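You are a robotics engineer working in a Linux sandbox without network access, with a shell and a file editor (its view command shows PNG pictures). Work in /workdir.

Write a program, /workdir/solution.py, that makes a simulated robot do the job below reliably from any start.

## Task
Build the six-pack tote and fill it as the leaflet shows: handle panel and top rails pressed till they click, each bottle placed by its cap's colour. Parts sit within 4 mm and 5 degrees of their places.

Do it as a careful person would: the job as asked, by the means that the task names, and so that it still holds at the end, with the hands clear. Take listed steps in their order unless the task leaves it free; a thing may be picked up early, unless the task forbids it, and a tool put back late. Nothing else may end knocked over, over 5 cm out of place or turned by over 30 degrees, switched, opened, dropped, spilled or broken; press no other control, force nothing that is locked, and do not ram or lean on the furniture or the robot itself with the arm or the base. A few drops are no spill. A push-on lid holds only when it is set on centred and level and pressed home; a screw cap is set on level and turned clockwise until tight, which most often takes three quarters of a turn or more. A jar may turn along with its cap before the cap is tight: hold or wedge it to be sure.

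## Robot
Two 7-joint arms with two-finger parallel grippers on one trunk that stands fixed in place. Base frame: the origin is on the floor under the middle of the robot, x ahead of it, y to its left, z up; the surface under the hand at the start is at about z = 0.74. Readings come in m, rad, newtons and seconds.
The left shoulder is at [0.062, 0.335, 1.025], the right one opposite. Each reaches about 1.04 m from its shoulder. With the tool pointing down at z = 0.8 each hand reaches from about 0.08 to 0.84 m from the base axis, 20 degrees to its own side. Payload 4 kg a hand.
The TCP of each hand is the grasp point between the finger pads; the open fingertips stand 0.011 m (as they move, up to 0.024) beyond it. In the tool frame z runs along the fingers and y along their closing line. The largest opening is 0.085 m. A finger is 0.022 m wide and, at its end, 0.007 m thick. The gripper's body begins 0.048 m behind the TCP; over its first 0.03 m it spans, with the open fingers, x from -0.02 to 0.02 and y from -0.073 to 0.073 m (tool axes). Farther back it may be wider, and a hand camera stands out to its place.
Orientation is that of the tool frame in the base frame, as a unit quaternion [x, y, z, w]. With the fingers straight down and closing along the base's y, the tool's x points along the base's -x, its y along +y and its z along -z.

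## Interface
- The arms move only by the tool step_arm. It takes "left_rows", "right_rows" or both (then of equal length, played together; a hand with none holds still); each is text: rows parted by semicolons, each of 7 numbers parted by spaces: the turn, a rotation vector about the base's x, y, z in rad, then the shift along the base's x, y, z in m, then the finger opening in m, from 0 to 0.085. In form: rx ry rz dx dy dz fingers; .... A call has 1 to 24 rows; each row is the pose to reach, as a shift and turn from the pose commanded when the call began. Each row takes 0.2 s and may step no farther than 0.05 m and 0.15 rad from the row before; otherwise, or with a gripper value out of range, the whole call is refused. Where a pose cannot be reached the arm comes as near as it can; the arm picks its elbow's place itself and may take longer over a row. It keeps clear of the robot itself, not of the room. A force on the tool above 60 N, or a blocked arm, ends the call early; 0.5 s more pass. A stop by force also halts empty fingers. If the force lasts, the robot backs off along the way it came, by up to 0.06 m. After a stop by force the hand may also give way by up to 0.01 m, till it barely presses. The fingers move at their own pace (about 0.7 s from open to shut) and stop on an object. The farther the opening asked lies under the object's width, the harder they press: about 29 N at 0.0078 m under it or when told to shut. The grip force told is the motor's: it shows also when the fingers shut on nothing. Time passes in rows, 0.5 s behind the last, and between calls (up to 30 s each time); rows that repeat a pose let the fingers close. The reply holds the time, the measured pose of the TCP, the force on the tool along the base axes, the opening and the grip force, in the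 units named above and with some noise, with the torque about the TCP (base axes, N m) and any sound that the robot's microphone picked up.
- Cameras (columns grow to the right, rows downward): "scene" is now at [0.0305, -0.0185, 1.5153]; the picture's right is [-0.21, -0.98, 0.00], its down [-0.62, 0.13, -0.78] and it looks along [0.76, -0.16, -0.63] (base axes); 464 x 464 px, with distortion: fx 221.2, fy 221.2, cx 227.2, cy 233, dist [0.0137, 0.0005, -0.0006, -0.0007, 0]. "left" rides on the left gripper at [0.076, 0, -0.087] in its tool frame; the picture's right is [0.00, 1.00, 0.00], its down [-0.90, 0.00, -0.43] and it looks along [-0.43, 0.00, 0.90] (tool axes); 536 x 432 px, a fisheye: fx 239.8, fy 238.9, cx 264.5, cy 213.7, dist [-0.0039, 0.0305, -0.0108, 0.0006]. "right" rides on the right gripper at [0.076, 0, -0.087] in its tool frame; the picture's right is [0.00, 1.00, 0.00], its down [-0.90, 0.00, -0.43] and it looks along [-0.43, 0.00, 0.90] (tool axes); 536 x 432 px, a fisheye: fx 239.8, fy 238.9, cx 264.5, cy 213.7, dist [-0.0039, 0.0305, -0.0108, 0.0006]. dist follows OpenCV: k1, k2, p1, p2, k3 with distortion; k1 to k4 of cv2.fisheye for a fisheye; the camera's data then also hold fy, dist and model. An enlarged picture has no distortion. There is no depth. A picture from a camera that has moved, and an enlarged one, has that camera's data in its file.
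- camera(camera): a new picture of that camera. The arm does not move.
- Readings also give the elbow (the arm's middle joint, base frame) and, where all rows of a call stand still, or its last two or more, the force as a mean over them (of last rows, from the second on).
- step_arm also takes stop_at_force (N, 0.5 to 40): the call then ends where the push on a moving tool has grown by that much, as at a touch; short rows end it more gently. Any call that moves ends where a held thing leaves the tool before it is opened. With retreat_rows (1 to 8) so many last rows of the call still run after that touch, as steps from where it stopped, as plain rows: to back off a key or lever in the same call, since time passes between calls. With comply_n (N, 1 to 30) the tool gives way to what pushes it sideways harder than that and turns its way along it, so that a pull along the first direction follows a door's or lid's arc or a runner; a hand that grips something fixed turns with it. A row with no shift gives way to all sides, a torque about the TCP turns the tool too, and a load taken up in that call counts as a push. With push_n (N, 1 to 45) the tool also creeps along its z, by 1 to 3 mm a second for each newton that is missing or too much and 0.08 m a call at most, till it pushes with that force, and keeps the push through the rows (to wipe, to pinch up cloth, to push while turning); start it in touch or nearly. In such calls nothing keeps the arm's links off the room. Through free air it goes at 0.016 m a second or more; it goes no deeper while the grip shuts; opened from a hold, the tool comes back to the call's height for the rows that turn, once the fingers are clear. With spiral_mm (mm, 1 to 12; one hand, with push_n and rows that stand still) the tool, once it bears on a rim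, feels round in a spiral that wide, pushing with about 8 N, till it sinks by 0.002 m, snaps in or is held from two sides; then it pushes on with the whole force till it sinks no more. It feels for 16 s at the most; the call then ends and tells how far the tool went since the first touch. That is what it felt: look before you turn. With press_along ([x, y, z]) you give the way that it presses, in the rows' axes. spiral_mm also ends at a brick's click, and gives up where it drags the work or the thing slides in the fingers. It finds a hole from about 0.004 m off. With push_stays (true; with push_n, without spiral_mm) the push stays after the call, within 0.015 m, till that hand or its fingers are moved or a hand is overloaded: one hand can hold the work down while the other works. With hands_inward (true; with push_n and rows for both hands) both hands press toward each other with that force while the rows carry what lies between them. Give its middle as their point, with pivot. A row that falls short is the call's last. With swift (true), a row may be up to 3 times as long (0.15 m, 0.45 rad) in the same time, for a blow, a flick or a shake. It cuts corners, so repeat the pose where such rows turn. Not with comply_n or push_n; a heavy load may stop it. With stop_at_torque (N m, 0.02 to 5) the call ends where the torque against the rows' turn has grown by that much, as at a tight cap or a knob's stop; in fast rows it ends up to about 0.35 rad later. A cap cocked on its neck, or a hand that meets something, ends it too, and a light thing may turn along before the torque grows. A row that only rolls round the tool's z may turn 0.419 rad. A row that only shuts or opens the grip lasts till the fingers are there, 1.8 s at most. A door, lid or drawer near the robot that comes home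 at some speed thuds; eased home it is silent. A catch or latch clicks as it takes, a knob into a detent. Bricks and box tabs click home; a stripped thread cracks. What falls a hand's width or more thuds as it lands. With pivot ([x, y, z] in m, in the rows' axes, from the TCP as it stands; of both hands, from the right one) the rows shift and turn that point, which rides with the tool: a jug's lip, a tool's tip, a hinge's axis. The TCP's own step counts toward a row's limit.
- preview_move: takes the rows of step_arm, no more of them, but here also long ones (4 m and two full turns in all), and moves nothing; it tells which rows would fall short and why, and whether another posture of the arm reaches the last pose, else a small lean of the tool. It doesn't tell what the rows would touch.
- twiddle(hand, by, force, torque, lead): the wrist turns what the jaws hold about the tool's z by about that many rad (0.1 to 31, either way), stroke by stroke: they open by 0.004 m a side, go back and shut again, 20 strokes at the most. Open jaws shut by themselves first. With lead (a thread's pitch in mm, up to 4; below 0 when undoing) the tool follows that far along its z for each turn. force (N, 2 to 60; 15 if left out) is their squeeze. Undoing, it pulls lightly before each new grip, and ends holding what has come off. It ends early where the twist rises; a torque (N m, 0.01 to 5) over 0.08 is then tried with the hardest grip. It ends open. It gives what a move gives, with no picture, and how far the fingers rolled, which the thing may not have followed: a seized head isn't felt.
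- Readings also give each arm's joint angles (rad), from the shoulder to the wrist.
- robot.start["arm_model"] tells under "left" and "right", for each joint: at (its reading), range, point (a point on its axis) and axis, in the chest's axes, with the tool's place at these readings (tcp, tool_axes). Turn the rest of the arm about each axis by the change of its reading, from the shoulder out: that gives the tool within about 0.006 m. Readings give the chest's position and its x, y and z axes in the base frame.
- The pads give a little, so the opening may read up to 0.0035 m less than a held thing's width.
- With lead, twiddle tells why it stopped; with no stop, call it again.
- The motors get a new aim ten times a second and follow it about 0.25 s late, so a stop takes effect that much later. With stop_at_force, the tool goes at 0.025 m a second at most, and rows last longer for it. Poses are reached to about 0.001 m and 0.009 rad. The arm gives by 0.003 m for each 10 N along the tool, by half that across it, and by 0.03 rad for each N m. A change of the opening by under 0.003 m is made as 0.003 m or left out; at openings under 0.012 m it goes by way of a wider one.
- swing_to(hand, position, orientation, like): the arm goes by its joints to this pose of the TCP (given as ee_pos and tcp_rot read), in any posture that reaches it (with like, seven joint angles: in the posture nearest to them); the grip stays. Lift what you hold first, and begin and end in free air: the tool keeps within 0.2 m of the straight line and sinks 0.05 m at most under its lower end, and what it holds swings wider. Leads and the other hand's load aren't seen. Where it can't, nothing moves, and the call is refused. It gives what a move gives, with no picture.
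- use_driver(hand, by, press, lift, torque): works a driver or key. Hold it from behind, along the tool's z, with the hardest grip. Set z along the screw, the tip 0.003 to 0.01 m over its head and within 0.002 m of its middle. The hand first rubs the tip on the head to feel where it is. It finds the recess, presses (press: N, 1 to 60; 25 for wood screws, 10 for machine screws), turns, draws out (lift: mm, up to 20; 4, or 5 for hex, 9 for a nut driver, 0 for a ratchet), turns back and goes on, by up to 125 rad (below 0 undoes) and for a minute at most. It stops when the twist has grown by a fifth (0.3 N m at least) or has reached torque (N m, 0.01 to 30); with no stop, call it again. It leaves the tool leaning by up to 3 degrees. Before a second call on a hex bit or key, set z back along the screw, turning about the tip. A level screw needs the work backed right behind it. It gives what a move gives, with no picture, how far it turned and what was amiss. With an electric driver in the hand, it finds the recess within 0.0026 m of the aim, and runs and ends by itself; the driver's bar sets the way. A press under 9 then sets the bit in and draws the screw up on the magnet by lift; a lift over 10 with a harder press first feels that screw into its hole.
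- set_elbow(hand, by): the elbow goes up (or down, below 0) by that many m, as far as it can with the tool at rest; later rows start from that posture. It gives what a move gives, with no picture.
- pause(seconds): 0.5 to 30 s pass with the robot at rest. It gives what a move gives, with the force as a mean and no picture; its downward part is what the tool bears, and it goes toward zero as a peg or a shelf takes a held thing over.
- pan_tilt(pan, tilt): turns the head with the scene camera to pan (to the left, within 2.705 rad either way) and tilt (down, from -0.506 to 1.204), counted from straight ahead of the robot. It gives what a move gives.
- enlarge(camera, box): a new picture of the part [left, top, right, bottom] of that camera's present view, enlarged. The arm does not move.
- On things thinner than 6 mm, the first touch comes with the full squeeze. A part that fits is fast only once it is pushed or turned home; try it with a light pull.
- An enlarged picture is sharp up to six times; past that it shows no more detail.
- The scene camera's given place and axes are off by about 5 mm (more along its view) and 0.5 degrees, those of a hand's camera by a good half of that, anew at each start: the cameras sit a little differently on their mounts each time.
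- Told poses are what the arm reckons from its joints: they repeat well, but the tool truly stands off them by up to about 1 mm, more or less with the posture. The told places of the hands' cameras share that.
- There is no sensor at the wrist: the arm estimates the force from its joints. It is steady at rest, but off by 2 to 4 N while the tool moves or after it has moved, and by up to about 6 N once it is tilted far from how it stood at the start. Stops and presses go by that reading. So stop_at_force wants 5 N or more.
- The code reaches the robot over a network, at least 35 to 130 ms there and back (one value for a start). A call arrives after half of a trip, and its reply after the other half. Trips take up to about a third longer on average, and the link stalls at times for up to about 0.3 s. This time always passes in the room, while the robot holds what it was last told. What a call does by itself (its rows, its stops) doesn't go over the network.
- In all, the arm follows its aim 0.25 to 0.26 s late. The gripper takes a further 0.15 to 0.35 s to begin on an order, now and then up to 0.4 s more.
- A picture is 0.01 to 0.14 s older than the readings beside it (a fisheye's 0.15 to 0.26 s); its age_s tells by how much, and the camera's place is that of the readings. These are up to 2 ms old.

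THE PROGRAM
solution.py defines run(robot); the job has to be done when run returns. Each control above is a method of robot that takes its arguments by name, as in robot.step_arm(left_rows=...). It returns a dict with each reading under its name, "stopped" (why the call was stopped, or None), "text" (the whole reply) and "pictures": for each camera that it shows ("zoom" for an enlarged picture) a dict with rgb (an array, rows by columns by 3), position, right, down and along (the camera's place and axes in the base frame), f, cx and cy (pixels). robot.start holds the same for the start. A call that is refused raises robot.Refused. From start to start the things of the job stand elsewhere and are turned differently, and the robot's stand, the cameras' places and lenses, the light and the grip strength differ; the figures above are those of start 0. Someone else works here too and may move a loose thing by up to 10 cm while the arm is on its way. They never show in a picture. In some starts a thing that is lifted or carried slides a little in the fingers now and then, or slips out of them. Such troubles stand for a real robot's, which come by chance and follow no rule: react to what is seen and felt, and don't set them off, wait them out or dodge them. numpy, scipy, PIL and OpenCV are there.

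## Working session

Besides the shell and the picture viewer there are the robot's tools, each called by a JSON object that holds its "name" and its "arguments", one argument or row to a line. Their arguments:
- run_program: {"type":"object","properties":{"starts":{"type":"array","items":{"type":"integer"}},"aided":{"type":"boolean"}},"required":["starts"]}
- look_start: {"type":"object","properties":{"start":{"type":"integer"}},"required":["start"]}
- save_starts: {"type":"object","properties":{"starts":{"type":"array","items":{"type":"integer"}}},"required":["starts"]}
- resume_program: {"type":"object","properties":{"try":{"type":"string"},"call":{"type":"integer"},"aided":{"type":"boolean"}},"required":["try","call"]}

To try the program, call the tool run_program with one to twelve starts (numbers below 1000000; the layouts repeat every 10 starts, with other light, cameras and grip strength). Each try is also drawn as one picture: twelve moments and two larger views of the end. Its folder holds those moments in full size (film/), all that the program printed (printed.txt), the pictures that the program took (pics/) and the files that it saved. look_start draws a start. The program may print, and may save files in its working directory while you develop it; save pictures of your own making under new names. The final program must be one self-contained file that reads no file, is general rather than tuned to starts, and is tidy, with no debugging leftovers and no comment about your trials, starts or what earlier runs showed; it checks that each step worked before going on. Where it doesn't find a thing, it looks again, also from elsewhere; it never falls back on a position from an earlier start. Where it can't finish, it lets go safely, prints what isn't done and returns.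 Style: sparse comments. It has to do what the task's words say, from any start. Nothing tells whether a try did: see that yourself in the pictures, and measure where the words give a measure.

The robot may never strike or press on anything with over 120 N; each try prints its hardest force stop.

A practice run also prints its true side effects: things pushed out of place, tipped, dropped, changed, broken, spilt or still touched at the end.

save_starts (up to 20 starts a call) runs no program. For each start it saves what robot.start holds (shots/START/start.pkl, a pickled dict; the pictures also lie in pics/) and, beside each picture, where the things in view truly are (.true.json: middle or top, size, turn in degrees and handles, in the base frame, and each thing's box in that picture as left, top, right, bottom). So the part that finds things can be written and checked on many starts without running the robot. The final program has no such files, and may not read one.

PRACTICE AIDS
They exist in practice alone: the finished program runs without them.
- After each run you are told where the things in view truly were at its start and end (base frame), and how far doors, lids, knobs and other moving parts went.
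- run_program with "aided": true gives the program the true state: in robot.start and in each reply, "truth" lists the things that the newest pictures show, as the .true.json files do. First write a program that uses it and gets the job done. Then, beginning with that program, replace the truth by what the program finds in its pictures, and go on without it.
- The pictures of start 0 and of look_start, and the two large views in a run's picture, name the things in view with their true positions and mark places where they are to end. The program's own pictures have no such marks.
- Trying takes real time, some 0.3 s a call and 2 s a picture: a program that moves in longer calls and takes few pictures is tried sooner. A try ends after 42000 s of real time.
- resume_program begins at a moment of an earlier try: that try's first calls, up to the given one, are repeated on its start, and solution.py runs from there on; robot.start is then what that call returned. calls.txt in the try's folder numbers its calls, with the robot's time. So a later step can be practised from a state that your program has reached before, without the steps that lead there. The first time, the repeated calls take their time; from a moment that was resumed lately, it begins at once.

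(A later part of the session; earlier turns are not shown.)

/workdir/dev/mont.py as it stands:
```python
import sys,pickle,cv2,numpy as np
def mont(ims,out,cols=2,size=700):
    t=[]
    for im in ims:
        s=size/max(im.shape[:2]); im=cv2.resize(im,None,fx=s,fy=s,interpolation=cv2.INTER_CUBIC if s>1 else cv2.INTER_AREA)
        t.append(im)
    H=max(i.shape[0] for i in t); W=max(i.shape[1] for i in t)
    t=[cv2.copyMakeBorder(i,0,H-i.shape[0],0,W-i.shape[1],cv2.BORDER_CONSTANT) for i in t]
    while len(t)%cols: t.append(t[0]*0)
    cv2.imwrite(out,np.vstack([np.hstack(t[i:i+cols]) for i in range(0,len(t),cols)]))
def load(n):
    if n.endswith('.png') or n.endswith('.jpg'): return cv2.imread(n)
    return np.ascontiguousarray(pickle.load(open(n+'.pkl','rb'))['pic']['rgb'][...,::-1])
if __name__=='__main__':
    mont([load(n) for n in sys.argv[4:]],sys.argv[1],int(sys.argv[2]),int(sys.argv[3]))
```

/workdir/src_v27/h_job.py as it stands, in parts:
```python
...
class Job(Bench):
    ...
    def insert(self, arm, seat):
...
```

```bash
cd /workdir/runs/028_start104; L=$(ls pics | grep png | tail -48); echo $L; python3 - <<'E'
import sys,json,glob,cv2
sys.path.insert(0,'/workdir/dev')
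from mont import *
fs=sorted(glob.glob('pics/*.png'),key=lambda f:int(f.split('/')[1].split('_')[0]))
for f in fs[-75:]:
    j=json.load(open(f[:-3]+'json')); print(f[5:], j['position'], j['along'], j['f'])
E
```

```text
847_zoom.png 850_zoom.png 851_right.png 857_zoom.png 858_right.png 860_zoom.png 865_right.png 866_zoom.png 877_zoom.png 878_left.png 879_right.png 884_zoom.png 885_zoom.png 886_zoom.png 890_zoom.png 891_left.png 892_right.png 894_zoom.png 895_left.png 896_right.png 901_zoom.png 902_zoom.png 903_zoom.png 909_zoom.png 910_left.png 911_right.png 913_zoom.png 914_left.png 915_right.png 920_zoom.png 921_zoom.png 922_zoom.png 929_zoom.png 930_left.png 931_right.png 933_zoom.png 934_left.png 935_right.png 940_zoom.png 941_zoom.png 942_zoom.png 944_zoom.png 945_left.png 946_right.png 951_zoom.png 952_zoom.png 953_zoom.png 967_right.png
774_zoom.png [0.0291, -0.0136, 1.5107] [0.7333, -0.117, -0.6698] 1293.6
775_zoom.png [0.6139, 0.031, 1.1454] [-0.2055, -0.3596, -0.9102] 375.1
776_right.png [0.5343, -0.0907, 1.0498] [-0.0527, -0.4714, -0.8803] 239.8
781_zoom.png [0.0291, -0.0136, 1.5107] [0.7333, -0.117, -0.6698] 1308.6
782_left.png [0.6139, 0.031, 1.1454] [-0.2055, -0.3595, -0.9103] 239.8
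783_right.png [0.5359, -0.0942, 1.0394] [-0.0613, -0.4292, -0.9012] 239.8
787_zoom.png [0.0291, -0.0136, 1.5107] [0.7333, -0.117, -0.6698] 1308.6
788_left.png [0.6138, 0.031, 1.1454] [-0.2055, -0.3596, -0.9102] 239.8
789_right.png [0.5362, -0.0957, 0.9494] [-0.0675, -0.4286, -0.901] 239.8
792_zoom.png [0.0291, -0.0136, 1.5107] [0.7333, -0.117, -0.6698] 1308.6
793_left.png [0.6139, 0.031, 1.1454] [-0.2055, -0.3595, -0.9103] 239.8
794_right.png [0.5356, -0.0956, 0.9936] [-0.0673, -0.4295, -0.9005] 239.8
798_zoom.png [0.0291, -0.0135, 1.5107] [0.7332, -0.1171, -0.6698] 296.2
802_right.png [0.5344, -0.5184, 0.8979] [0.0284, 0.4301, -0.9024] 239.8
803_zoom.png [0.0291, -0.0136, 1.5107] [0.7333, -0.117, -0.6698] 1297.6
817_zoom.png [0.0291, -0.0136, 1.5107] [0.7333, -0.117, -0.6698] 1293.6
818_left.png [0.5118, -0.0794, 1.0363] [0.115, -0.6263, -0.7711] 239.8
819_right.png [0.6876, -0.2972, 0.9961] [-0.4287, 0.036, -0.9028] 239.8
824_zoom.png [0.0291, -0.0136, 1.5107] [0.7333, -0.117, -0.6698] 1292.2
825_zoom.png [0.5119, -0.0794, 1.0362] [0.1149, -0.6264, -0.771] 663.9
826_zoom.png [0.6884, -0.2963, 0.9812] [-0.4225, 0.0352, -0.9057] 280.2
833_zoom.png [0.029, -0.0136, 1.5107] [0.7333, -0.117, -0.6697] 1292.2
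834_left.png [0.5118, -0.0794, 1.0363] [0.115, -0.6264, -0.7709] 239.8
835_right.png [0.6885, -0.2961, 0.9657] [-0.4279, 0.0365, -0.9031] 239.8
838_zoom.png [0.0291, -0.0136, 1.5107] [0.7333, -0.117, -0.6698] 1308.6
839_left.png [0.5119, -0.0794, 1.0362] [0.1149, -0.6264, -0.771] 239.8
840_right.png [0.6876, -0.296, 1.0088] [-0.4275, 0.0369, -0.9032] 239.8
847_zoom.png [0.0291, -0.0136, 1.5107] [0.7333, -0.117, -0.6698] 296.2
850_zoom.png [0.0291, -0.0136, 1.5107] [0.7333, -0.117, -0.6698] 1308.6
851_right.png [0.5944, -0.2117, 1.0041] [-0.038, -0.4295, -0.9023] 239.8
857_zoom.png [0.0291, -0.0136, 1.5107] [0.7333, -0.117, -0.6698] 1308.6
858_right.png [0.5928, -0.212, 1.0138] [-0.028, -0.4299, -0.9024] 239.8
860_zoom.png [0.0291, -0.0136, 1.5107] [0.7333, -0.117, -0.6698] 296.2
865_right.png [0.7835, -0.1102, 0.9078] [-0.1375, -0.2816, -0.9497] 239.8
866_zoom.png [0.0291, -0.0136, 1.5107] [0.7333, -0.117, -0.6698] 1292.2
877_zoom.png [0.0291, -0.0136, 1.5107] [0.7333, -0.117, -0.6698] 1308.6
878_left.png [0.5393, 0.0886, 1.0103] [0.116, -0.6272, -0.7702] 239.8
879_right.png [0.7026, -0.0747, 1.006] [-0.3114, 0.0229, -0.9499] 239.8
884_zoom.png [0.0291, -0.0136, 1.5107] [0.7333, -0.117, -0.6698] 1308.6
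885_zoom.png [0.5393, 0.0888, 1.0102] [0.116, -0.6272, -0.7702] 502.6
886_zoom.png [0.7001, -0.0745, 0.99] [-0.3184, 0.0323, -0.9474] 306.6
890_zoom.png [0.0291, -0.0136, 1.5107] [0.7333, -0.117, -0.6698] 1308.6
891_left.png [0.5393, 0.0888, 1.0102] [0.116, -0.6272, -0.7702] 239.8
892_right.png [0.6987, -0.0749, 0.9857] [-0.3101, 0.031, -0.9501] 239.8
894_zoom.png [0.0291, -0.0136, 1.5107] [0.7333, -0.117, -0.6698] 1308.6
895_left.png [0.5393, 0.0887, 1.0102] [0.116, -0.6272, -0.7702] 239.8
896_right.png [0.6991, -0.0757, 0.998] [-0.3095, 0.0334, -0.9503] 239.8
901_zoom.png [0.0292, -0.0135, 1.5107] [0.7332, -0.1171, -0.6698] 1308.6
902_zoom.png [0.5393, 0.0888, 1.0102] [0.116, -0.6272, -0.7702] 506.7
903_zoom.png [0.6895, -0.0754, 0.9884] [-0.307, 0.0375, -0.9509] 280.9
909_zoom.png [0.0291, -0.0136, 1.5107] [0.7333, -0.117, -0.6698] 1293.6
910_left.png [0.5393, 0.0887, 1.0102] [0.116, -0.6272, -0.7702] 239.8
911_right.png [0.6906, -0.0763, 0.9858] [-0.3044, 0.0462, -0.9514] 239.8
913_zoom.png [0.0291, -0.0136, 1.5107] [0.7333, -0.117, -0.6698] 1292.2
914_left.png [0.5393, 0.0888, 1.0102] [0.116, -0.6272, -0.7702] 239.8
915_right.png [0.6905, -0.0756, 0.9986] [-0.3052, 0.0382, -0.9515] 239.8
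920_zoom.png [0.0292, -0.0135, 1.5107] [0.7332, -0.1171, -0.6698] 1292.2
921_zoom.png [0.5393, 0.0888, 1.0102] [0.116, -0.6273, -0.7702] 485.0
922_zoom.png [0.6773, -0.0678, 0.9885] [-0.3058, 0.0218, -0.9519] 277.7
929_zoom.png [0.0291, -0.0136, 1.5107] [0.7333, -0.117, -0.6698] 1308.6
930_left.png [0.5393, 0.0888, 1.0102] [0.116, -0.6272, -0.7702] 239.8
931_right.png [0.6763, -0.0671, 0.986] [-0.2954, 0.0245, -0.955] 239.8
933_zoom.png [0.0291, -0.0136, 1.5107] [0.7333, -0.117, -0.6698] 1308.6
934_left.png [0.5393, 0.0887, 1.0102] [0.116, -0.6272, -0.7702] 239.8
935_right.png [0.6759, -0.0675, 0.9985] [-0.295, 0.0248, -0.9552] 239.8
940_zoom.png [0.029, -0.0135, 1.5107] [0.7333, -0.1171, -0.6698] 1292.2
941_zoom.png [0.5392, 0.0888, 1.0102] [0.116, -0.6273, -0.7702] 459.8
942_zoom.png [0.6574, -0.0544, 0.9893] [-0.2809, -0.0006, -0.9598] 268.1
944_zoom.png [0.0291, -0.0136, 1.5107] [0.7332, -0.117, -0.6698] 1292.2
945_left.png [0.5393, 0.0888, 1.0102] [0.116, -0.6272, -0.7702] 239.8
946_right.png [0.6578, -0.0567, 0.9977] [-0.2813, 0.0095, -0.9595] 239.8
951_zoom.png [0.0292, -0.0136, 1.5107] [0.7332, -0.117, -0.6698] 1292.2
952_zoom.png [0.5393, 0.0887, 1.0102] [0.116, -0.6272, -0.7702] 471.0
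953_zoom.png [0.6625, -0.0702, 0.9956] [-0.2822, 0.0279, -0.959] 272.3
967_right.png [0.7922, -0.1321, 0.9074] [-0.1717, -0.2385, -0.9558] 239.8
```

```bash
cd /workdir/runs/028_start104/pics; python3 /workdir/dev/mont.py /tmp/m.png 4 420 877_zoom.png 884_zoom.png 890_zoom.png 894_zoom.png 901_zoom.png 909_zoom.png 913_zoom.png 920_zoom.png 929_zoom.png 933_zoom.png 944_zoom.png 951_zoom.png; python3 /workdir/dev/mont.py /tmp/m2.png 3 560 885_zoom.png 886_zoom.png 891_left.png 902_zoom.png 903_zoom.png 910_left.png  921_zoom.png 922_zoom.png 930_left.png
```

```text
(no output)
```

View /tmp/m.png

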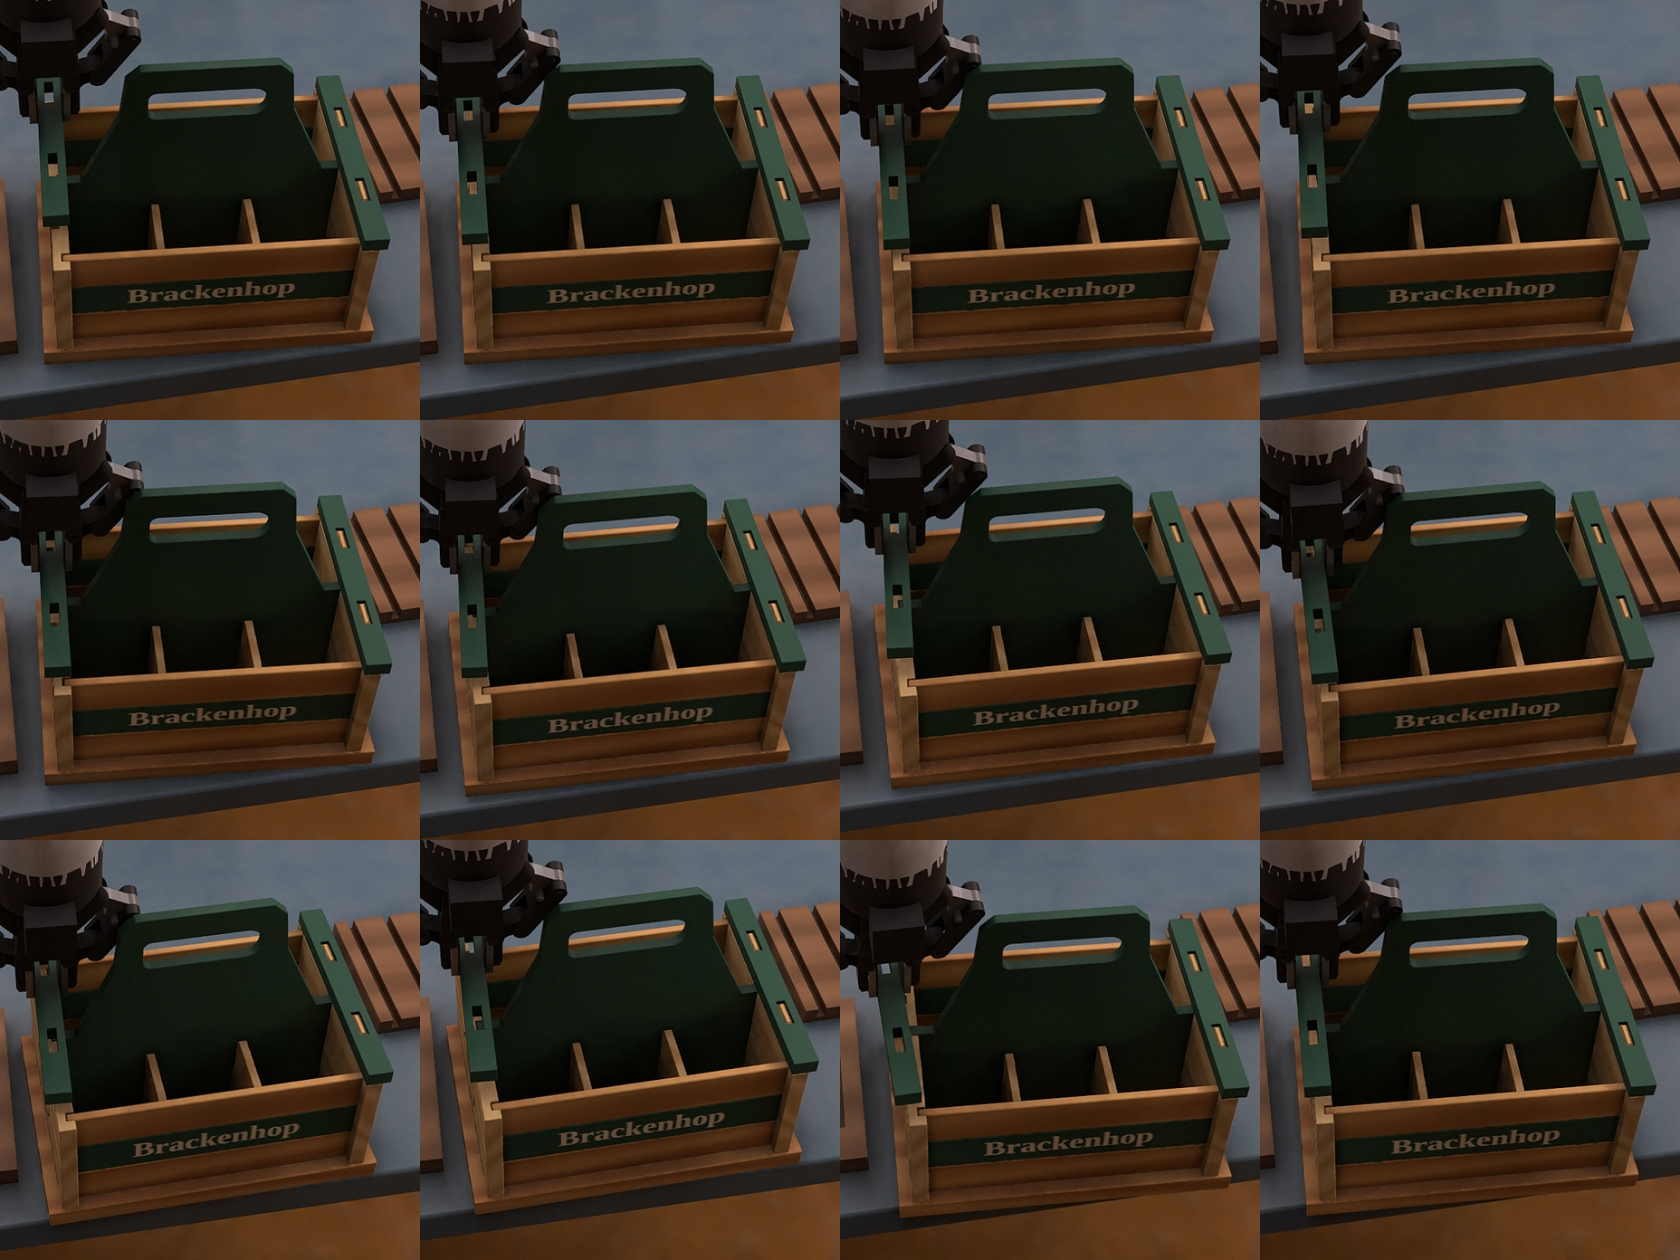

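View /tmp/m2.png

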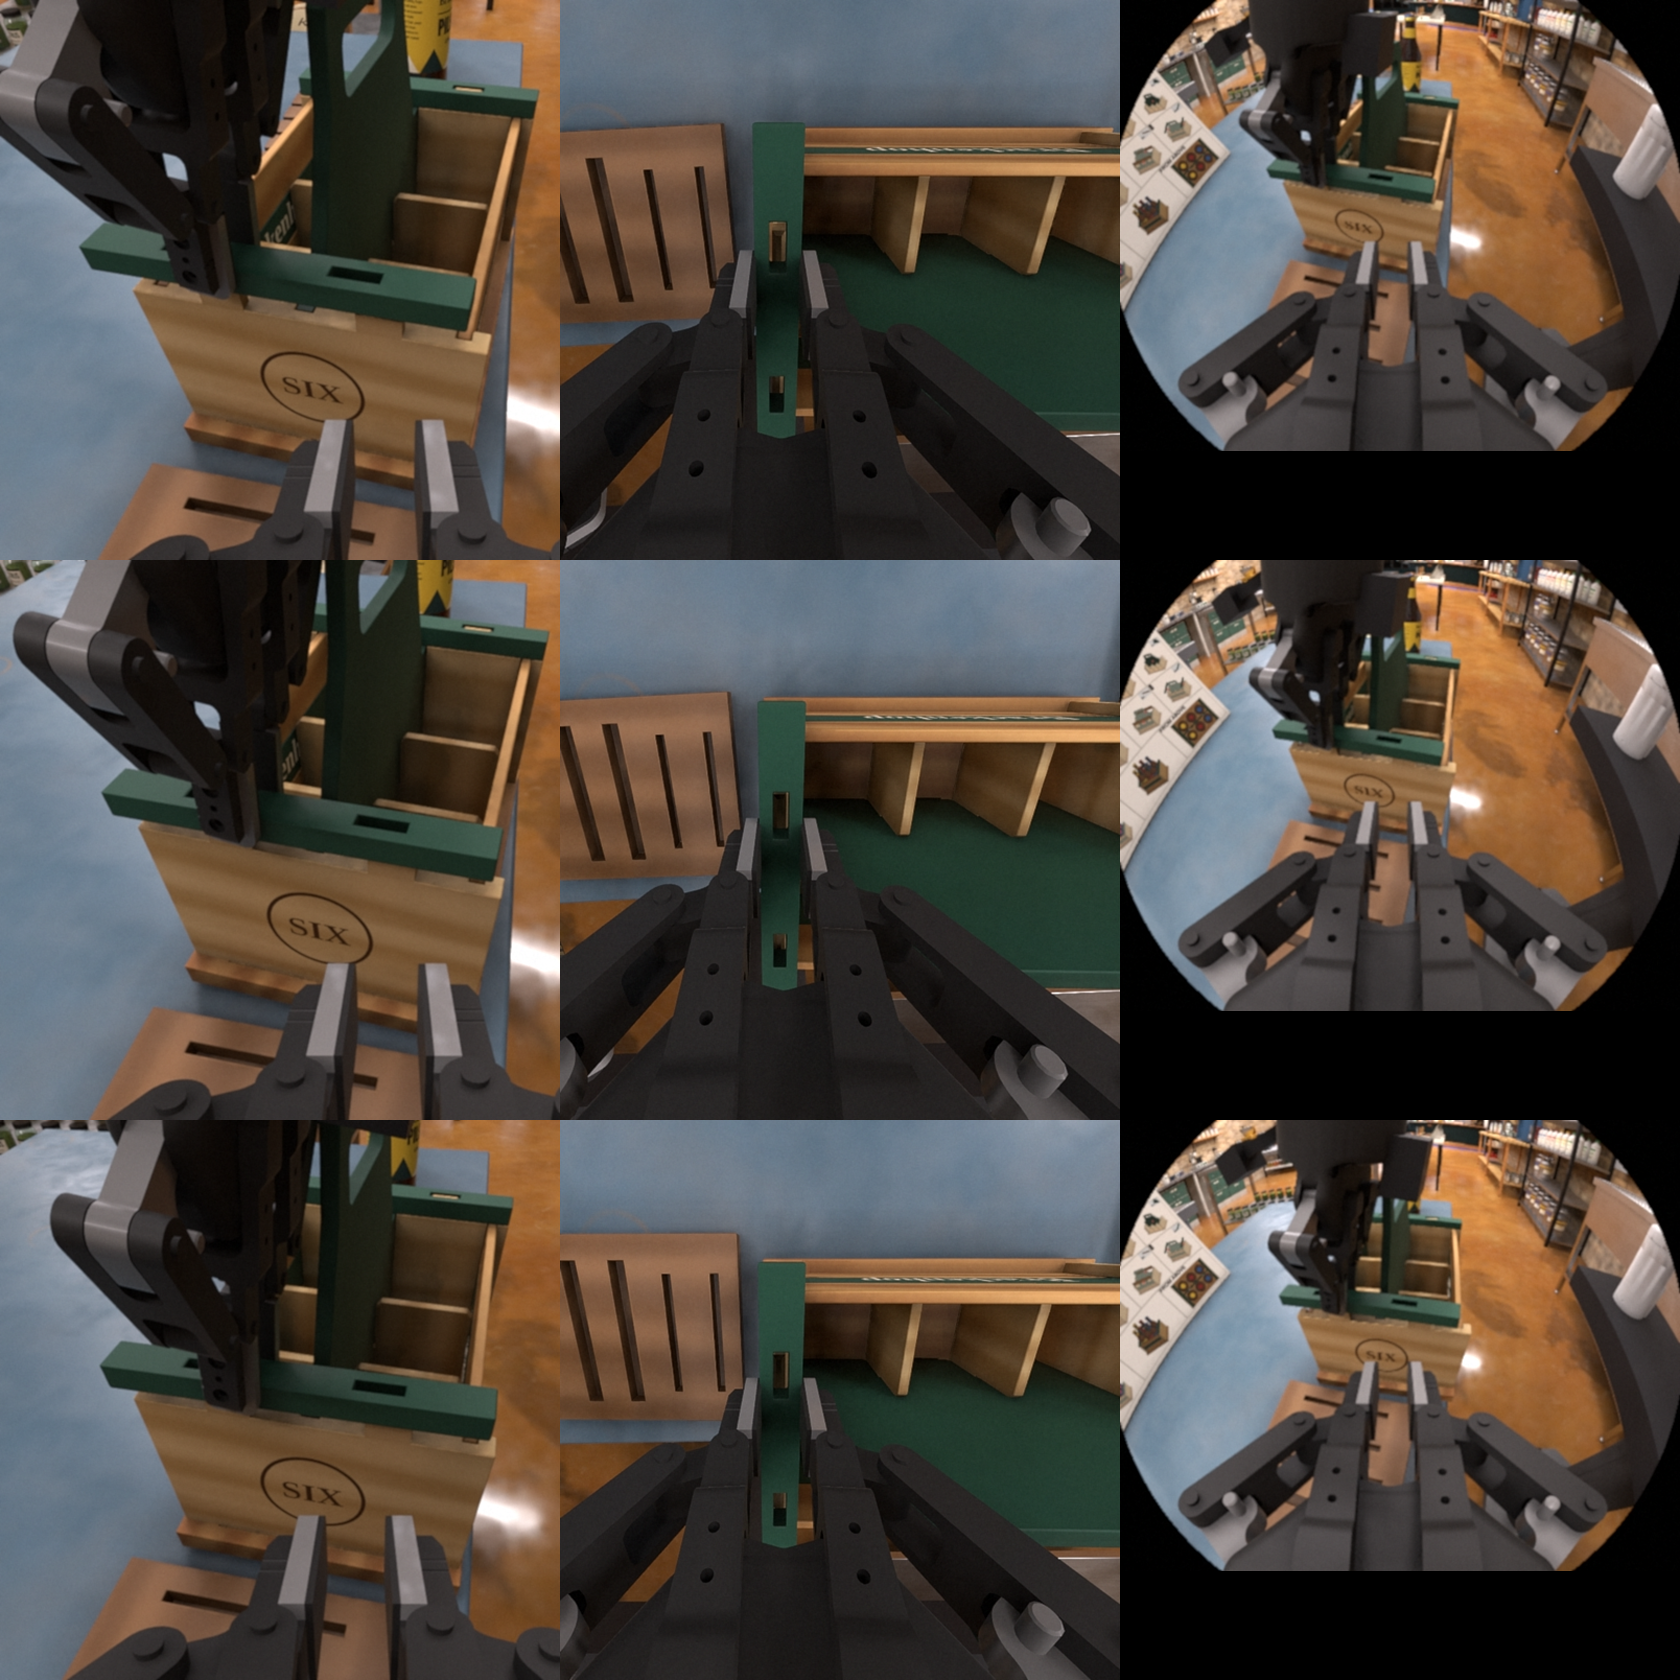

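```bash
cd /workdir; cat dev/top.py dev/r3.py dev/m1.py; sed -n 1,140p src/c_vision.py
```

```text
exec(open('/workdir/dev/rep.py').read())
COL={'wood':(120,180,220),'green':(60,140,40),'rack':(40,70,110),'paper':(230,230,230),'red':(40,40,220),'yellow':(0,220,240),'blue':(220,90,30),'glass':(20,40,60),'None':(150,150,150)}
def top(pieces,rim=None,s=560,extra=()):
    im=np.full((int(.85*s),int(1.5*s),3),255,np.uint8)
    P=lambda p:np.round(np.c_[(0.62-np.asarray(p)[:,1])*s,(1.2-np.asarray(p)[:,0])*s]).astype(np.int32)
    if rim is not None: cv2.fillConvexPoly(im,P(rim),(200,190,170))
    for x in np.arange(.4,1.21,.1): cv2.line(im,(0,int((1.2-x)*s)),(im.shape[1],int((1.2-x)*s)),(220,220,220)); cv2.putText(im,'%.1f'%x,(0,int((1.2-x)*s)),0,.4,0)
    for y in np.arange(-.8,.61,.1): cv2.line(im,(int((.62-y)*s),0),(int((.62-y)*s),im.shape[0]),(220,220,220)); cv2.putText(im,'%.1f'%y,(int((.62-y)*s),im.shape[0]-3),0,.35,0)
    L=[(apply(T,c),sh.colour) for sh,T in pieces for c in sh.corners]
    for c,col in sorted(L,key=lambda l:l[0][:,2].max()):
        h=cv2.convexHull(P(c)); cv2.fillConvexPoly(im,h,COL.get(str(col),(150,150,150))); cv2.polylines(im,[h],True,(0,0,0),1)
    return im
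class Stub:
    def __init__(self,start): self.start=start
def world(folder,cls=None):
    w=pickle.load(open(folder+'/world.pkl','rb')); st=pickle.load(open(folder+'/log.pkl','rb'))['start']
    b=(cls or Bench)(Stub(st)); b.rim,b.height=w['rim'],w['height']
    b.table=Shape().solid([(*c/MM,z) for c in b.rim for z in (-40,0)])
    kinds={k.name:k for k in [END_PANEL,CROSS_DIVIDER,HANDLE_PANEL,PLAIN,NAMED,TOP_RAIL,*BOTTLES.values()]}
    shapes={'floor':FLOOR,'leaflet':LEAFLET,'panel rack':PANEL_RACK,'slat rack':SLAT_RACK}
    b.things=[part(kinds[n],T) if n in kinds else Thing(n,shapes[n],T) for n,T,_ in w['things']]
    for t,(_,_,i) in zip(b.things,w['things']): t.base=None if i is None else b.things[i]
    b.floor,b.leaflet=b.things[:2]
    g=grid(np.array([.8,0]),.96,.012); g=np.c_[g,np.full(len(g),b.height)]; b.top=g[b.on_table(g,.01)]
    for a in b.arms.values(): a.T=a.aim=a.rest; a.elbow=a.posture(a.T)[1]
    return b
def views_at(folder,job,calls):
    r=Replay(folder); out=[]
    for c in calls:
        n,kw,rep=r.all[c-1]
        if not rep['pictures']: continue
        for i in range(c-1,-1,-1):
            if 'left_ee_pos' in r.all[i][2]:
                for a in job.arms.values(): l,a.load=a.load,None; a.read(r.all[i][2]); a.load=l
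                break
        cam=kw['camera']
        bl=[p for name,a in job.arms.items() for p in a.pieces() if name!=cam or p[0] is not CAMERA]
        out.append(View(r.pic(c-1),cam,job.eyes.mount[cam],job.eyes.white[cam],bl))
    return out
def crop(v,pts,m=14,size=600,marks=()):
    p=v.project(pts); c=p.mean(0); h=np.ptp(p,axis=0).max()/2+m; s=size/2/h
    M=np.array([[s,0,size/2-s*c[0]],[0,s,size/2-s*c[1]]])
    im=cv2.warpAffine(np.clip(v.picture['rgb'][...,::-1]*1.3/v.white.mean(),0,255).astype(np.uint8),M,(size,size),flags=cv2.INTER_CUBIC)
    for q in marks:
        u=v.project(q)@M[:,:2].T+M[:,2]
        for x in u: cv2.circle(im,tuple(np.round(x).astype(int)),2,(0,255,0),-1)
    return im
# r3.py RUN_startS:lK ... : replays the first look after a loss, shows clues
exec(open('/workdir/dev/top.py').read())
import sys,re
def state(arg):
    F,tag=arg.split(':'); F='/workdir/runs/'+F
    call=int([l for l in open(F+'/notes.txt') if l.split()[2:]==['STATE',tag]][0].split()[0])
    r=Replay(F); job=load_state(F+'/state_%s.pkl'%tag,r); r.log=[None]*call
    return F,job,call,r
if __name__=='__main__' and len(sys.argv)>1 and sys.argv[0].endswith('r3.py'):
    ims=[]
    for arg in sys.argv[1:]:
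        F,job,call,r=state(arg); thing=job.lost[-1]
        pics=[i+1 for i in range(call,call+14) if r.all[i][2]['pictures']]
        vs=views_at(F,job,pics); print([(c,v.camera) for c,v in zip(pics,vs)])
        ov=[v for v in vs if v.camera=='scene'][2 if len(job.family(job.floor))>0 else 0]
        c=Clues(ov,thing.shape.colour,job.around(),*thing.trace)
        box=apply(thing.T,thing.shape.hull)
        ims+=[crop(thing.trace[0],box,40,400),crop(ov,box,40,400)]
        ov.picture=dict(ov.picture,rgb=(np.clip(c.votes*127+128,0,255)/1.3*ov.white.mean()).astype(np.uint8)[...,None].repeat(3,2)); ims.append(crop(ov,box,40,400))
    mont(ims,'/tmp/m.png',3,330)
RESUME, LAST = None, 99
def main(robot):
    if RESUME:
        jobs = [load_state('/workdir/runs/%s.pkl' % r, robot) for r in RESUME]
        def off(j):
            if 'left_ee_pos' in robot.start: return sum(np.abs(j.arms[h].T[:3, 3] - robot.start[h + '_ee_pos']).sum() for h in HANDS)
            return min(np.linalg.norm(j.eyes.place(h)[:3, 3] - p['position']) for h in j.eyes.lens for p in robot.start['pictures'].values())
        job = min(jobs, key=off); note('resumed', [off(j) for j in jobs]); upgrade(job)
    else:
        job = Job(robot); job.prepare(); job.done = 0; save_state(job, 0)
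    while job.missing() and job.done < LAST:
        before_step(job)
        job.persist(job.fit_next); job.done = len(job.steps) - len(job.missing()); save_state(job, job.done)
        if not job.missing(): job.persist(job.inspect)
    job.let_go()
    note('DONE'); job.eyes.look('scene', together(job.family(job.floor)).corners(), 0.03)
def before_step(job): pass
def upgrade(job):
    if not hasattr(job, 'lost'): job.lost, job.rng = [], np.random.default_rng(0)
    for t in job.things:
        for k, v in dict(fallen=False, fitted=t.seat is not None, trace=(), bound=None).items(): t.__dict__.setdefault(k, v)
    for t in job.things + job.lost:
        if t.__dict__.get('origin') is None: t.origin = t.trace[1][0][1] if t.trace else t.T
    job.table.colour = 'table'; job.trouble = None
    for t in job.things + job.lost: t.__dict__.pop('shape', None)
_persist, _errs = Job.persist, [0]
def persist(self, step):
    seen = []
    def once():
        if len(seen) > 3 and len(set(seen[-4:])) == 1: raise RuntimeError('gave up: ' + seen[-1])
        try: return step()
        except Trouble as e:
            seen.append(str(e)); _errs[0] += 1
            if not isinstance(e, Slipped) and not isinstance(self.robot, Replay): save_state(self, 'e%d' % _errs[0])
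            raise
    return _persist(self, once)
Job.persist = persist
Replay = globals().get('Replay', type(None))
_review = Job.review
def review(self):
    if not self.lost or isinstance(self.robot, Replay): return _review(self)
    self.park_free(); _errs[0] += 1; save_state(self, 'l%d' % _errs[0]); _review(self); save_state(self, 't%d' % _errs[0])
Job.review = review
_upgrade = upgrade
def upgrade(job):
    _upgrade(job)
    for a in job.arms.values(): a.rest = pose((0.47, 0.77 * a.side, 1.12), pointing(42 * a.side, 18))
# ---------------------------------------------------------------- pictures and edge fitting

# Each material's span of red over green, green over blue and brightness, as logarithms.
ANY = (-9, -8, 8, 9)
COLOURS = {"wood": ((0.0, 0.08, 0.7, 0.9), (0.1, 0.22, 0.9, 1.2), (2.8, 3.3, 8, 9)),
           "rack": ((0.08, 0.18, 0.7, 0.9), (0.0, 0.08, 0.5, 0.7), (2.0, 2.6, 4.5, 4.9)),
           "green": ((-9, -8, -0.3, -0.15), (0.0, 0.1, 8, 9), (1.8, 2.3, 4.6, 4.9)),
           "yellow": ((-0.1, 0.0, 0.3, 0.45), (0.5, 0.75, 8, 9), (3.0, 3.4, 8, 9)),
           "red": ((0.6, 0.85, 8, 9), (-0.4, -0.2, 0.3, 0.5), (2.6, 3.0, 8, 9)),
           "blue": ((-9, -8, -0.45, -0.3), (-9, -8, -0.28, -0.16), (2.8, 3.2, 8, 9)),
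           "glass": ((-0.15, 0.0, 8, 9), ANY, (-9, -8, 3.5, 4.0)),
           "table": ((-0.45, -0.32, -0.1, -0.02), (-0.26, -0.18, 0.04, 0.12), (3.3, 3.8, 8, 9)),
           "paper": ((-0.04, 0.0, 0.16, 0.22), (-0.06, -0.02, 0.16, 0.24), (4.2, 4.5, 8, 9))}
CAPS = ("yellow", "red", "blue")


class View:
    """A picture with the place of its camera."""

    def __init__(self, picture, camera, mount=np.zeros(6), white=np.ones(3), blockers=()):
        self.picture, self.camera, self.white, self.blockers = picture, camera, white, list(blockers)
        axes = np.array([picture["right"], picture["down"], picture["along"]]).T
        self.told = pose(picture["position"], Rotation.from_matrix(axes).as_matrix())
        self.T = nudged(self.told, mount)
        self.f = np.array([picture["f"], picture.get("fy", picture["f"])])
        self.centre = np.array([picture["cx"], picture["cy"]])
        self.image = cv2.GaussianBlur(picture["rgb"].astype(np.float32), (0, 0), 0.6)
        self.size = np.array(self.image.shape[1::-1])

    def pixels(self, local):
        x, y, z = np.moveaxis(local, -1, 0)
        model, k = self.picture.get("model"), self.picture.get("dist")
        if model == "fisheye":
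            r = np.hypot(x, y) + 1e-12
            t = np.arctan2(r, z)
            scale = t * (1 + k[0] * t ** 2 + k[1] * t ** 4 + k[2] * t ** 6 + k[3] * t ** 8) / r
            scale = np.where(t < 1.05, scale, 1e3 / r)
        else:
            scale = 1 / np.maximum(z, 1e-4)
            if model == "radial":
                r2 = np.minimum((x * x + y * y) * scale ** 2, 9)
                scale = scale * (1 + k[0] * r2 + k[1] * r2 ** 2)
        return np.stack([x * scale, y * scale], -1) * self.f + self.centre

    def project(self, points):
        return self.pixels(apply(inv(self.T), points))

    def rays(self, pixels):
        xy = (np.asarray(pixels, float) - self.centre) / self.f
        if self.picture.get("model") == "fisheye":
            slopes = np.tan(np.linspace(1e-6, 1.04, 100))
            marks = (self.pixels(np.c_[slopes, 0 * slopes, np.ones(100)])[:, 0] - self.centre[0]) / self.f[0]
            xy *= np.interp(np.linalg.norm(xy, axis=-1, keepdims=True), marks, slopes / marks)
        return unit(np.concatenate([xy, np.ones_like(xy[..., :1])], -1) @ self.T[:3, :3].T)

    def inside(self, pixels, margin=3):
        return ((pixels > margin) & (pixels < self.size - 1 - margin)).all(-1)

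    def colours(self, pixels, image=None):
        grid = pixels.reshape(len(pixels), -1, 2).astype(np.float32)
        image = self.image if image is None else image
        out = np.concatenate([cv2.remap(image, part, None, cv2.INTER_LINEAR, borderMode=cv2.BORDER_REPLICATE)
                              for part in np.array_split(grid, len(grid) // 30000 + 1)])
        return out.reshape(pixels.shape[:-1] + image.shape[2:])

    def likeness(self, rgb, colour):
        """From 0 to 1, how much these pixel values look like a material."""
        r, g, b = np.moveaxis(np.log(np.maximum(rgb, 0) / self.white + 4), -1, 0)
        out = np.ones(rgb.shape[:-1], np.float32)
        for value, (rise, top, end, fall) in zip((r - g, g - b, (r + g + b) / 3), COLOURS.get(colour, ())):
            out *= np.clip(np.minimum((value - rise) / (top - rise), (fall - value) / (fall - end)), 0, 1)
        return out

    def cover(self, pieces):
        """The pixels on which these pieces lie."""
        mask = np.zeros(self.image.shape[:2], np.uint8)
        for shape, T in pieces:
            for corners in shape.corners:
                pixels = self.project(apply(T, corners))
                pixels = pixels[(np.abs(pixels) < 5000).all(1)]
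                if len(pixels) > 2:
                    cv2.fillConvexPoly(mask, cv2.convexHull(pixels.round().astype(np.int32)), 1)
        return mask > 0


class Body:
    """Shapes that move as one, with a pose and how far that may be off."""

    def __init__(self, pieces, T, doubt=None):
        self.pieces = [(pieces, np.eye(4))] if isinstance(pieces, Shape) else pieces
        self.T, self.doubt = T.copy(), doubt
        self.support, self.seen, self.error = 0.0, 0, doubt

    def placed(self, T=None):
        return [(shape, (self.T if T is None else T) @ t) for shape, t in self.pieces]

    def corners(self):
        return np.vstack([apply(T, shape.hull) for shape, T in self.placed()])


def round_samples(shape, eye):
    """Points on the outline and the rims of a label or a cap; glass mirrors too much to be of use."""
    rows = []
    if shape.colour not in (None, "glass"):
        (r0, z0), (r1, z1) = shape.profile
        slope = (r1 - r0) / (z1 - z0)
        for z in np.arange(z0 + 4 * MM, z1 - 3 * MM, 4 * MM):
            r = r0 + slope * (z - z0)
            cosine = (r + slope * (eye[2] - z)) / np.hypot(eye[0], eye[1])
            if abs(cosine) < 0.9:
                for a in np.arctan2(eye[1], eye[0]) + np.arccos(cosine) * np.array([-1, 1]):
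                    out = about(2, a)[:, 0]
                    rows.append([r * out + z * UP, unit(slope * out + UP), -out])
        for (r, z, way), a in product(((r0, z0, 1), (r1, z1, -1)), np.arange(30) * np.pi / 15):
            out = about(2, a)[:, 0]
            point = r * out + z * UP
            if unit(out - slope * UP) @ unit(eye - point) > 0.15:
                rows.append([point, np.cross(UP, out), way * unit(slope * out + UP)])
            elif shape.colour == "cap" and way < 0 and unit(eye - point)[2] > 0.15:
                rows.append([point, np.cross(UP, out), -out])
    return np.array(rows).reshape(-1, 3, 3).transpose(1, 0, 2)


def outline_samples(shape, T, view, spacing):
    """Points on the edges of a shape that face the camera: place, direction, and the way into the shape."""
    eye = apply(inv(T), view.T[:3, 3])
    if shape.profile is not None:
        points, along, inward = round_samples(shape, eye)
        return apply(T, points), along @ T[:3, :3].T, inward @ T[:3, :3].T
    a, b, first, second = np.array(shape.edges).transpose(1, 0, 2)
    sight = unit(eye - (a + b) / 2)
    facing = np.maximum((first * sight).sum(1), (second * sight).sum(1)) > 0.02
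    a, b, inward = a[facing], b[facing], -unit(first + second)[facing]
    length = np.linalg.norm(view.project(apply(T, a)) - view.project(apply(T, b)), axis=1)
    count = np.minimum(np.minimum(length / spacing, np.linalg.norm(b - a, axis=1) / (2 * MM)) + 0.5, 40).astype(int)
    index = np.repeat(np.arange(len(a)), count)
    share = (np.arange(len(index)) - np.repeat(np.cumsum(count) - count, count) + 0.5) / count[index]
    points = a[index] + (0.03 + 0.94 * share[:, None]) * (b - a)[index]
    return apply(T, points), unit(b - a)[index] @ T[:3, :3].T, inward[index] @ T[:3, :3].T
```

```bash
cd /workdir; sed -n 140,262p src/c_vision.py; grep -n "def hand_at" -B32 -A22 src/b_shapes.py; grep -n "^RAIL\|^HANDLE\|TENON_AT" src/b_shapes.py
```

```text
class Edges:
    """The visible edge points of a body in a view, and the steps in the picture near each."""
    STEP, PEAKS = 0.5, 6

    def __init__(self, body, view, obstacles, reach, spacing):
        found = [(*outline_samples(shape, T, view, spacing), shape.colour) for shape, T in body.placed()]
        points, along, inward = (np.vstack([f[i] for f in found]) for i in range(3))
        colour = np.concatenate([[str(f[3])] * len(f[0]) for f in found])
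        eye = view.T[:3, 3]
        keep = view.inside(view.project(points), 5)
        keep[keep] = ~hidden(eye, points[keep] - 0.5 * MM * inward[keep], obstacles, -0.4 * MM)
        keep[keep] = ~hidden(eye, points[keep], view.blockers, 2.5 * MM)
        self.points, along, inward, colour = points[keep], along[keep], inward[keep], colour[keep]
        self.body, self.view, self.count = body, view, int(keep.sum())
        if not self.count:
            return
        self.pixels = view.project(self.points)
        tangent = unit(view.project(self.points + 1e-4 * along) - self.pixels)
        self.normal = tangent[:, ::-1] * (1, -1)
        self.normal *= np.where(((view.project(self.points + 1e-4 * inward) - self.pixels) * self.normal).sum(1) > 0,
                                -1, 1)[:, None]
        pull = np.stack([((view.project(self.points + 1e-5 * e) - self.pixels) * self.normal).sum(1) / 1e-5
                         for e in np.eye(3)], 1)
        self.scale = np.linalg.norm(pull, axis=1) * MM
        self.by_body, self.by_view = self.lever(pull, body.T), -self.lever(pull, view.T)
        self.find_steps(tangent, colour, min(reach * np.median(self.scale) + 3, 45))

    def lever(self, pull, T):
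        return np.c_[pull @ T[:3, :3], np.cross(self.points - T[:3, 3], pull) @ T[:3, :3]]

    def find_steps(self, tangent, colour, reach):
        marks = np.arange(-int(reach / self.STEP) - 4, int(reach / self.STEP) + 5) * self.STEP
        line = self.pixels[:, None] + marks[:, None] * self.normal[:, None]
        rgb = np.mean([self.view.colours(line + s * tangent[:, None]) for s in (-2, -1, 0, 1, 2)], 0)
        rise = np.linalg.norm(rgb[:, 2:] - rgb[:, :-2], axis=2)
        left, middle, right = rise[:, 2:-4], rise[:, 3:-3], rise[:, 4:-2]
        place = marks[4:-4] + self.STEP * (left - right) / np.minimum(2 * (left + right - 2 * middle), -1e-6)
        strength = np.maximum(middle / (rgb[:, 4:-4].mean(2) + 40) - 0.015, 0)
        strength = strength / (strength + 0.06) * ((middle > left) & (middle >= right))
        for name in set(colour):
            rows = colour == name
            likeness = np.maximum(self.view.likeness(rgb[rows, :-8], name), self.view.likeness(rgb[rows, 2:-6], name))
            strength[rows] *= np.interp(likeness, (0, 1), (0.4 if name in CAPS else 0.1, 1))
        best = np.argsort(-strength, axis=1)[:, :self.PEAKS]
        self.strength = np.take_along_axis(strength, best, 1)
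        self.steps = np.where(self.strength > 0, np.take_along_axis(place, best, 1), 1e3)


def fit(views, bodies, others=(), reach=(4.0, 1.5, 1.0), view_doubt=None, spacing=7.0):
    """Moves the bodies (and, given a doubt, the cameras) till their edges lie on those in the views.

    Each entry of reach is one round and tells how far, in mm, it searches.
    """
    movers = list(bodies) + (list(views) if view_doubt is not None else [])
    doubt = np.concatenate([b.doubt for b in bodies] + [view_doubt] * (len(movers) - len(bodies)))
    first = [m.T.copy() for m in movers]
    rng = np.random.default_rng(0)
    for distance in reach:
        obstacles = [piece for b in bodies for piece in b.placed()] + list(others)
        sets = [Edges(b, v, obstacles, distance, spacing * (1.5 if distance > 3 else 1)) for v in views for b in bodies]
        sets = [e for e in sets if e.count]
        if not sets:
            break
        J = np.zeros((sum(e.count for e in sets), len(doubt)))
        owner = np.concatenate([[bodies.index(e.body)] * e.count for e in sets])
        row = 0
        for e in sets:
            for mover, block in ((e.body, e.by_body), (e.view, e.by_view)):
                if mover in movers:
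                    J[row:row + e.count, 6 * movers.index(mover):][:, :6] = block
            row += e.count
        J *= doubt
        steps, strength, scale = (np.concatenate([getattr(e, key) for e in sets]) for key in ("steps", "strength", "scale"))
        fine = np.hypot(0.6, 0.3 * scale)
        moved = np.concatenate([offset(a, m.T) for a, m in zip(first, movers)]) / doubt

        def score(x, blur):
            near = strength * np.exp(-0.5 * ((steps - (J @ x)[:, None]) / blur[:, None]) ** 2)
            return near.max(1).sum() - 2 * np.sum((x + moved) ** 2)

        def climb(x, blurs):
            for blur in blurs:
                for _ in range(3):
                    miss = steps - (J @ x)[:, None]
                    near = strength ** 2 * np.exp(-0.5 * (miss / blur[:, None]) ** 2)
                    near /= near.sum(1, keepdims=True) + 0.1
                    weight = 0.25 * near.sum(1) / blur ** 2
                    H = J.T @ (J * weight[:, None]) + np.eye(len(x))
                    x = x + np.linalg.solve(H, J.T @ (0.25 * (near * miss).sum(1) / blur ** 2) - x - moved)
            return x, H

        wide = np.hypot(fine, 0.25 * distance * scale)
        starts = [np.zeros(len(doubt))]
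        if distance > 2:
            guesses = rng.normal(size=(600, len(doubt)))
            guesses *= np.minimum(1, distance * rng.uniform(0.3, 1, 600) / np.abs(guesses @ J.T / scale).max(1))[:, None]
            starts += sorted(guesses, key=lambda x: -score(x, wide))[:8]
        results = [climb(x, (wide, (wide + fine) / 2, fine)) for x in starts] + [climb(starts[0], (fine, fine))]
        x, H = max(results, key=lambda r: score(r[0], fine))
        error = np.sqrt(np.diag(np.linalg.inv(H))) * doubt
        hit = (np.minimum(strength / 0.4, 1) * (np.abs(steps - (J @ x)[:, None]) < 1.5 * fine[:, None])).max(1)
        for i, mover in enumerate(movers):
            mover.T = nudged(mover.T, (x * doubt)[6 * i:6 * i + 6])
            if i < len(bodies):
                mover.seen, mover.error = int((owner == i).sum()), error[6 * i:6 * i + 6]
                mover.support = hit[owner == i].sum() / max(mover.seen, 1)
    return bodies


def stencil(pieces, view, count):
    """Points that a view shows of some pieces, by colour, and a fringe of points beside them."""
    local = apply(inv(view.T), np.vstack([apply(T, shape.hull) for shape, T in pieces]))
    depth = local[:, 2].mean()
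    across = local[:, :2] / np.maximum(local[:, 2:], 0.3 * depth) * depth
    low, high = across.min(0) - 0.015, across.max(0) + 0.015
    step = np.sqrt(np.prod(high - low) / 3000)
    u, v = np.meshgrid(np.arange(low[0], high[0], step), np.arange(low[1], high[1], step))
    eye, through = view.T[:3, 3], apply(view.T, np.c_[u.ravel(), v.ravel(), np.full(u.size, depth)])
    share, which = cast(eye, through, pieces)
    on = which >= 0
    distance = cv2.distanceTransform((~on).reshape(u.shape).astype(np.uint8), cv2.DIST_L2, 3).ravel() * step
210-def fingertip(opening):
211-    """How far the fingers reach past the TCP, in mm as the opening."""
212-    return np.sqrt(57.5 ** 2 - (opening / 2 - 5.5) ** 2) - 33
213-
214-
215-@cache
216-def gripper_shape(opening):
217-    """The hand in its tool frame at this opening in mm."""
218-    half, tip = opening / 2, fingertip(opening)
219-    elbow, elbow_z = 61.5 + 0.63 * half - 0.0075 * half ** 2, -66 - 0.4 * half
220-    s = Shape()
221-    for side in (-1, 1):
222-        def piece(x, outline):
223-            s.solid([(sx * x, side * y, z) for y, z in outline for sx in (-1, 1)])
224-
225-        piece(11, rectangle(3.5, 19, half + 3.5, tip - 19))
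226-        piece(8, rectangle(6.3, 17, half + 6.3, tip - 23))
227-        piece(14, [(half + 2, tip - 38), (half + 13, tip - 38), (half + 31, tip - 44), (half + 34, tip - 50),
228-                   (half + 2, tip - 53)])
229-        piece(19, [(half + 2, tip - 41), (half + 14, tip - 41), (20, -80), (7, -80)])
230-        piece(16, [(half + 22, tip - 50), (half + 34, tip - 46), (elbow, elbow_z + 5), (elbow, elbow_z - 4),
231-                   (elbow - 10, elbow_z - 6)])
232-        piece(12, [(elbow - 20, elbow_z + 12), (elbow - 8, elbow_z - 6), (35, -90), (25, -75)])
233-    s.solid([(x, side * y, z) for x in (-20, 20) for side in (-1, 1) for y, z in ((20, -48), (42, -78), (38, -100))])
234-    ring = np.arange(10) * np.pi / 5
235-    s.solid([(r * np.cos(a), r * np.sin(a), z) for r, z in ((39, -98), (42, -200), (48, -310)) for a in ring])
236-    return s.block((-56, -30), (-17, 17), (-122, -82)).block((36, 87), (-46, 46), (-177, -130))
237-
238-
239-CAMERA = Shape().slab([(66, -94), (90, -82), (103, -105), (78, -118), (38, -128)], 17)
240-
241-
242:def hand_at(T, width):
243-    return [(gripper_shape(int(round(width / MM))), T), (CAMERA, T)]
244-
245-
246-def cast(eye, points, pieces, grow=0.0):
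247-    """For rays from the eye through the points: at what share of the way each first meets a piece, and which."""
248-    first, which = np.full(len(points), np.inf), np.full(len(points), -1)
249-    for i, (shape, T) in enumerate(pieces):
250-        back = inv(T)
251-        start = apply(back, eye)
252-        rays = apply(back, points) - start
253-        middle, radius = shape.ball
254-        near = np.flatnonzero(np.linalg.norm(np.cross(unit(rays), middle - start), axis=1) < radius + grow)
255-        for planes in shape.solids if len(near) else ():
256-            rate = rays[near] @ planes[:, :3].T
257-            rate[np.abs(rate) < 1e-12] = 1e-12
258-            reach = (grow - planes[:, :3] @ start - planes[:, 3]) / rate
259-            enter = np.where(rate < 0, reach, 0).max(1)
260-            hit = (enter < np.where(rate > 0, reach, np.inf).min(1)) & (enter < first[near]) & (enter > 0)
261-            first[near[hit]], which[near[hit]] = enter[hit], i
262-    return first, which
263-
264-
115:END_AT, DIVIDER_AT, SLAT_AT, TENON_AT = 108, 35, 71, 36
135:        s.block((side * TENON_AT - 10, side * TENON_AT + 10), (-6, 0), (WALL, WALL + 9))
136:        s.prism(rectangle(10, 3, side * TENON_AT, -3), (WALL, WALL + 9), 2, (False, True))
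172:        s.slot(side * TENON_AT, 0, 10.6, 3.6, RAIL_HEIGHT)
203:RAIL = rail_shape()
```

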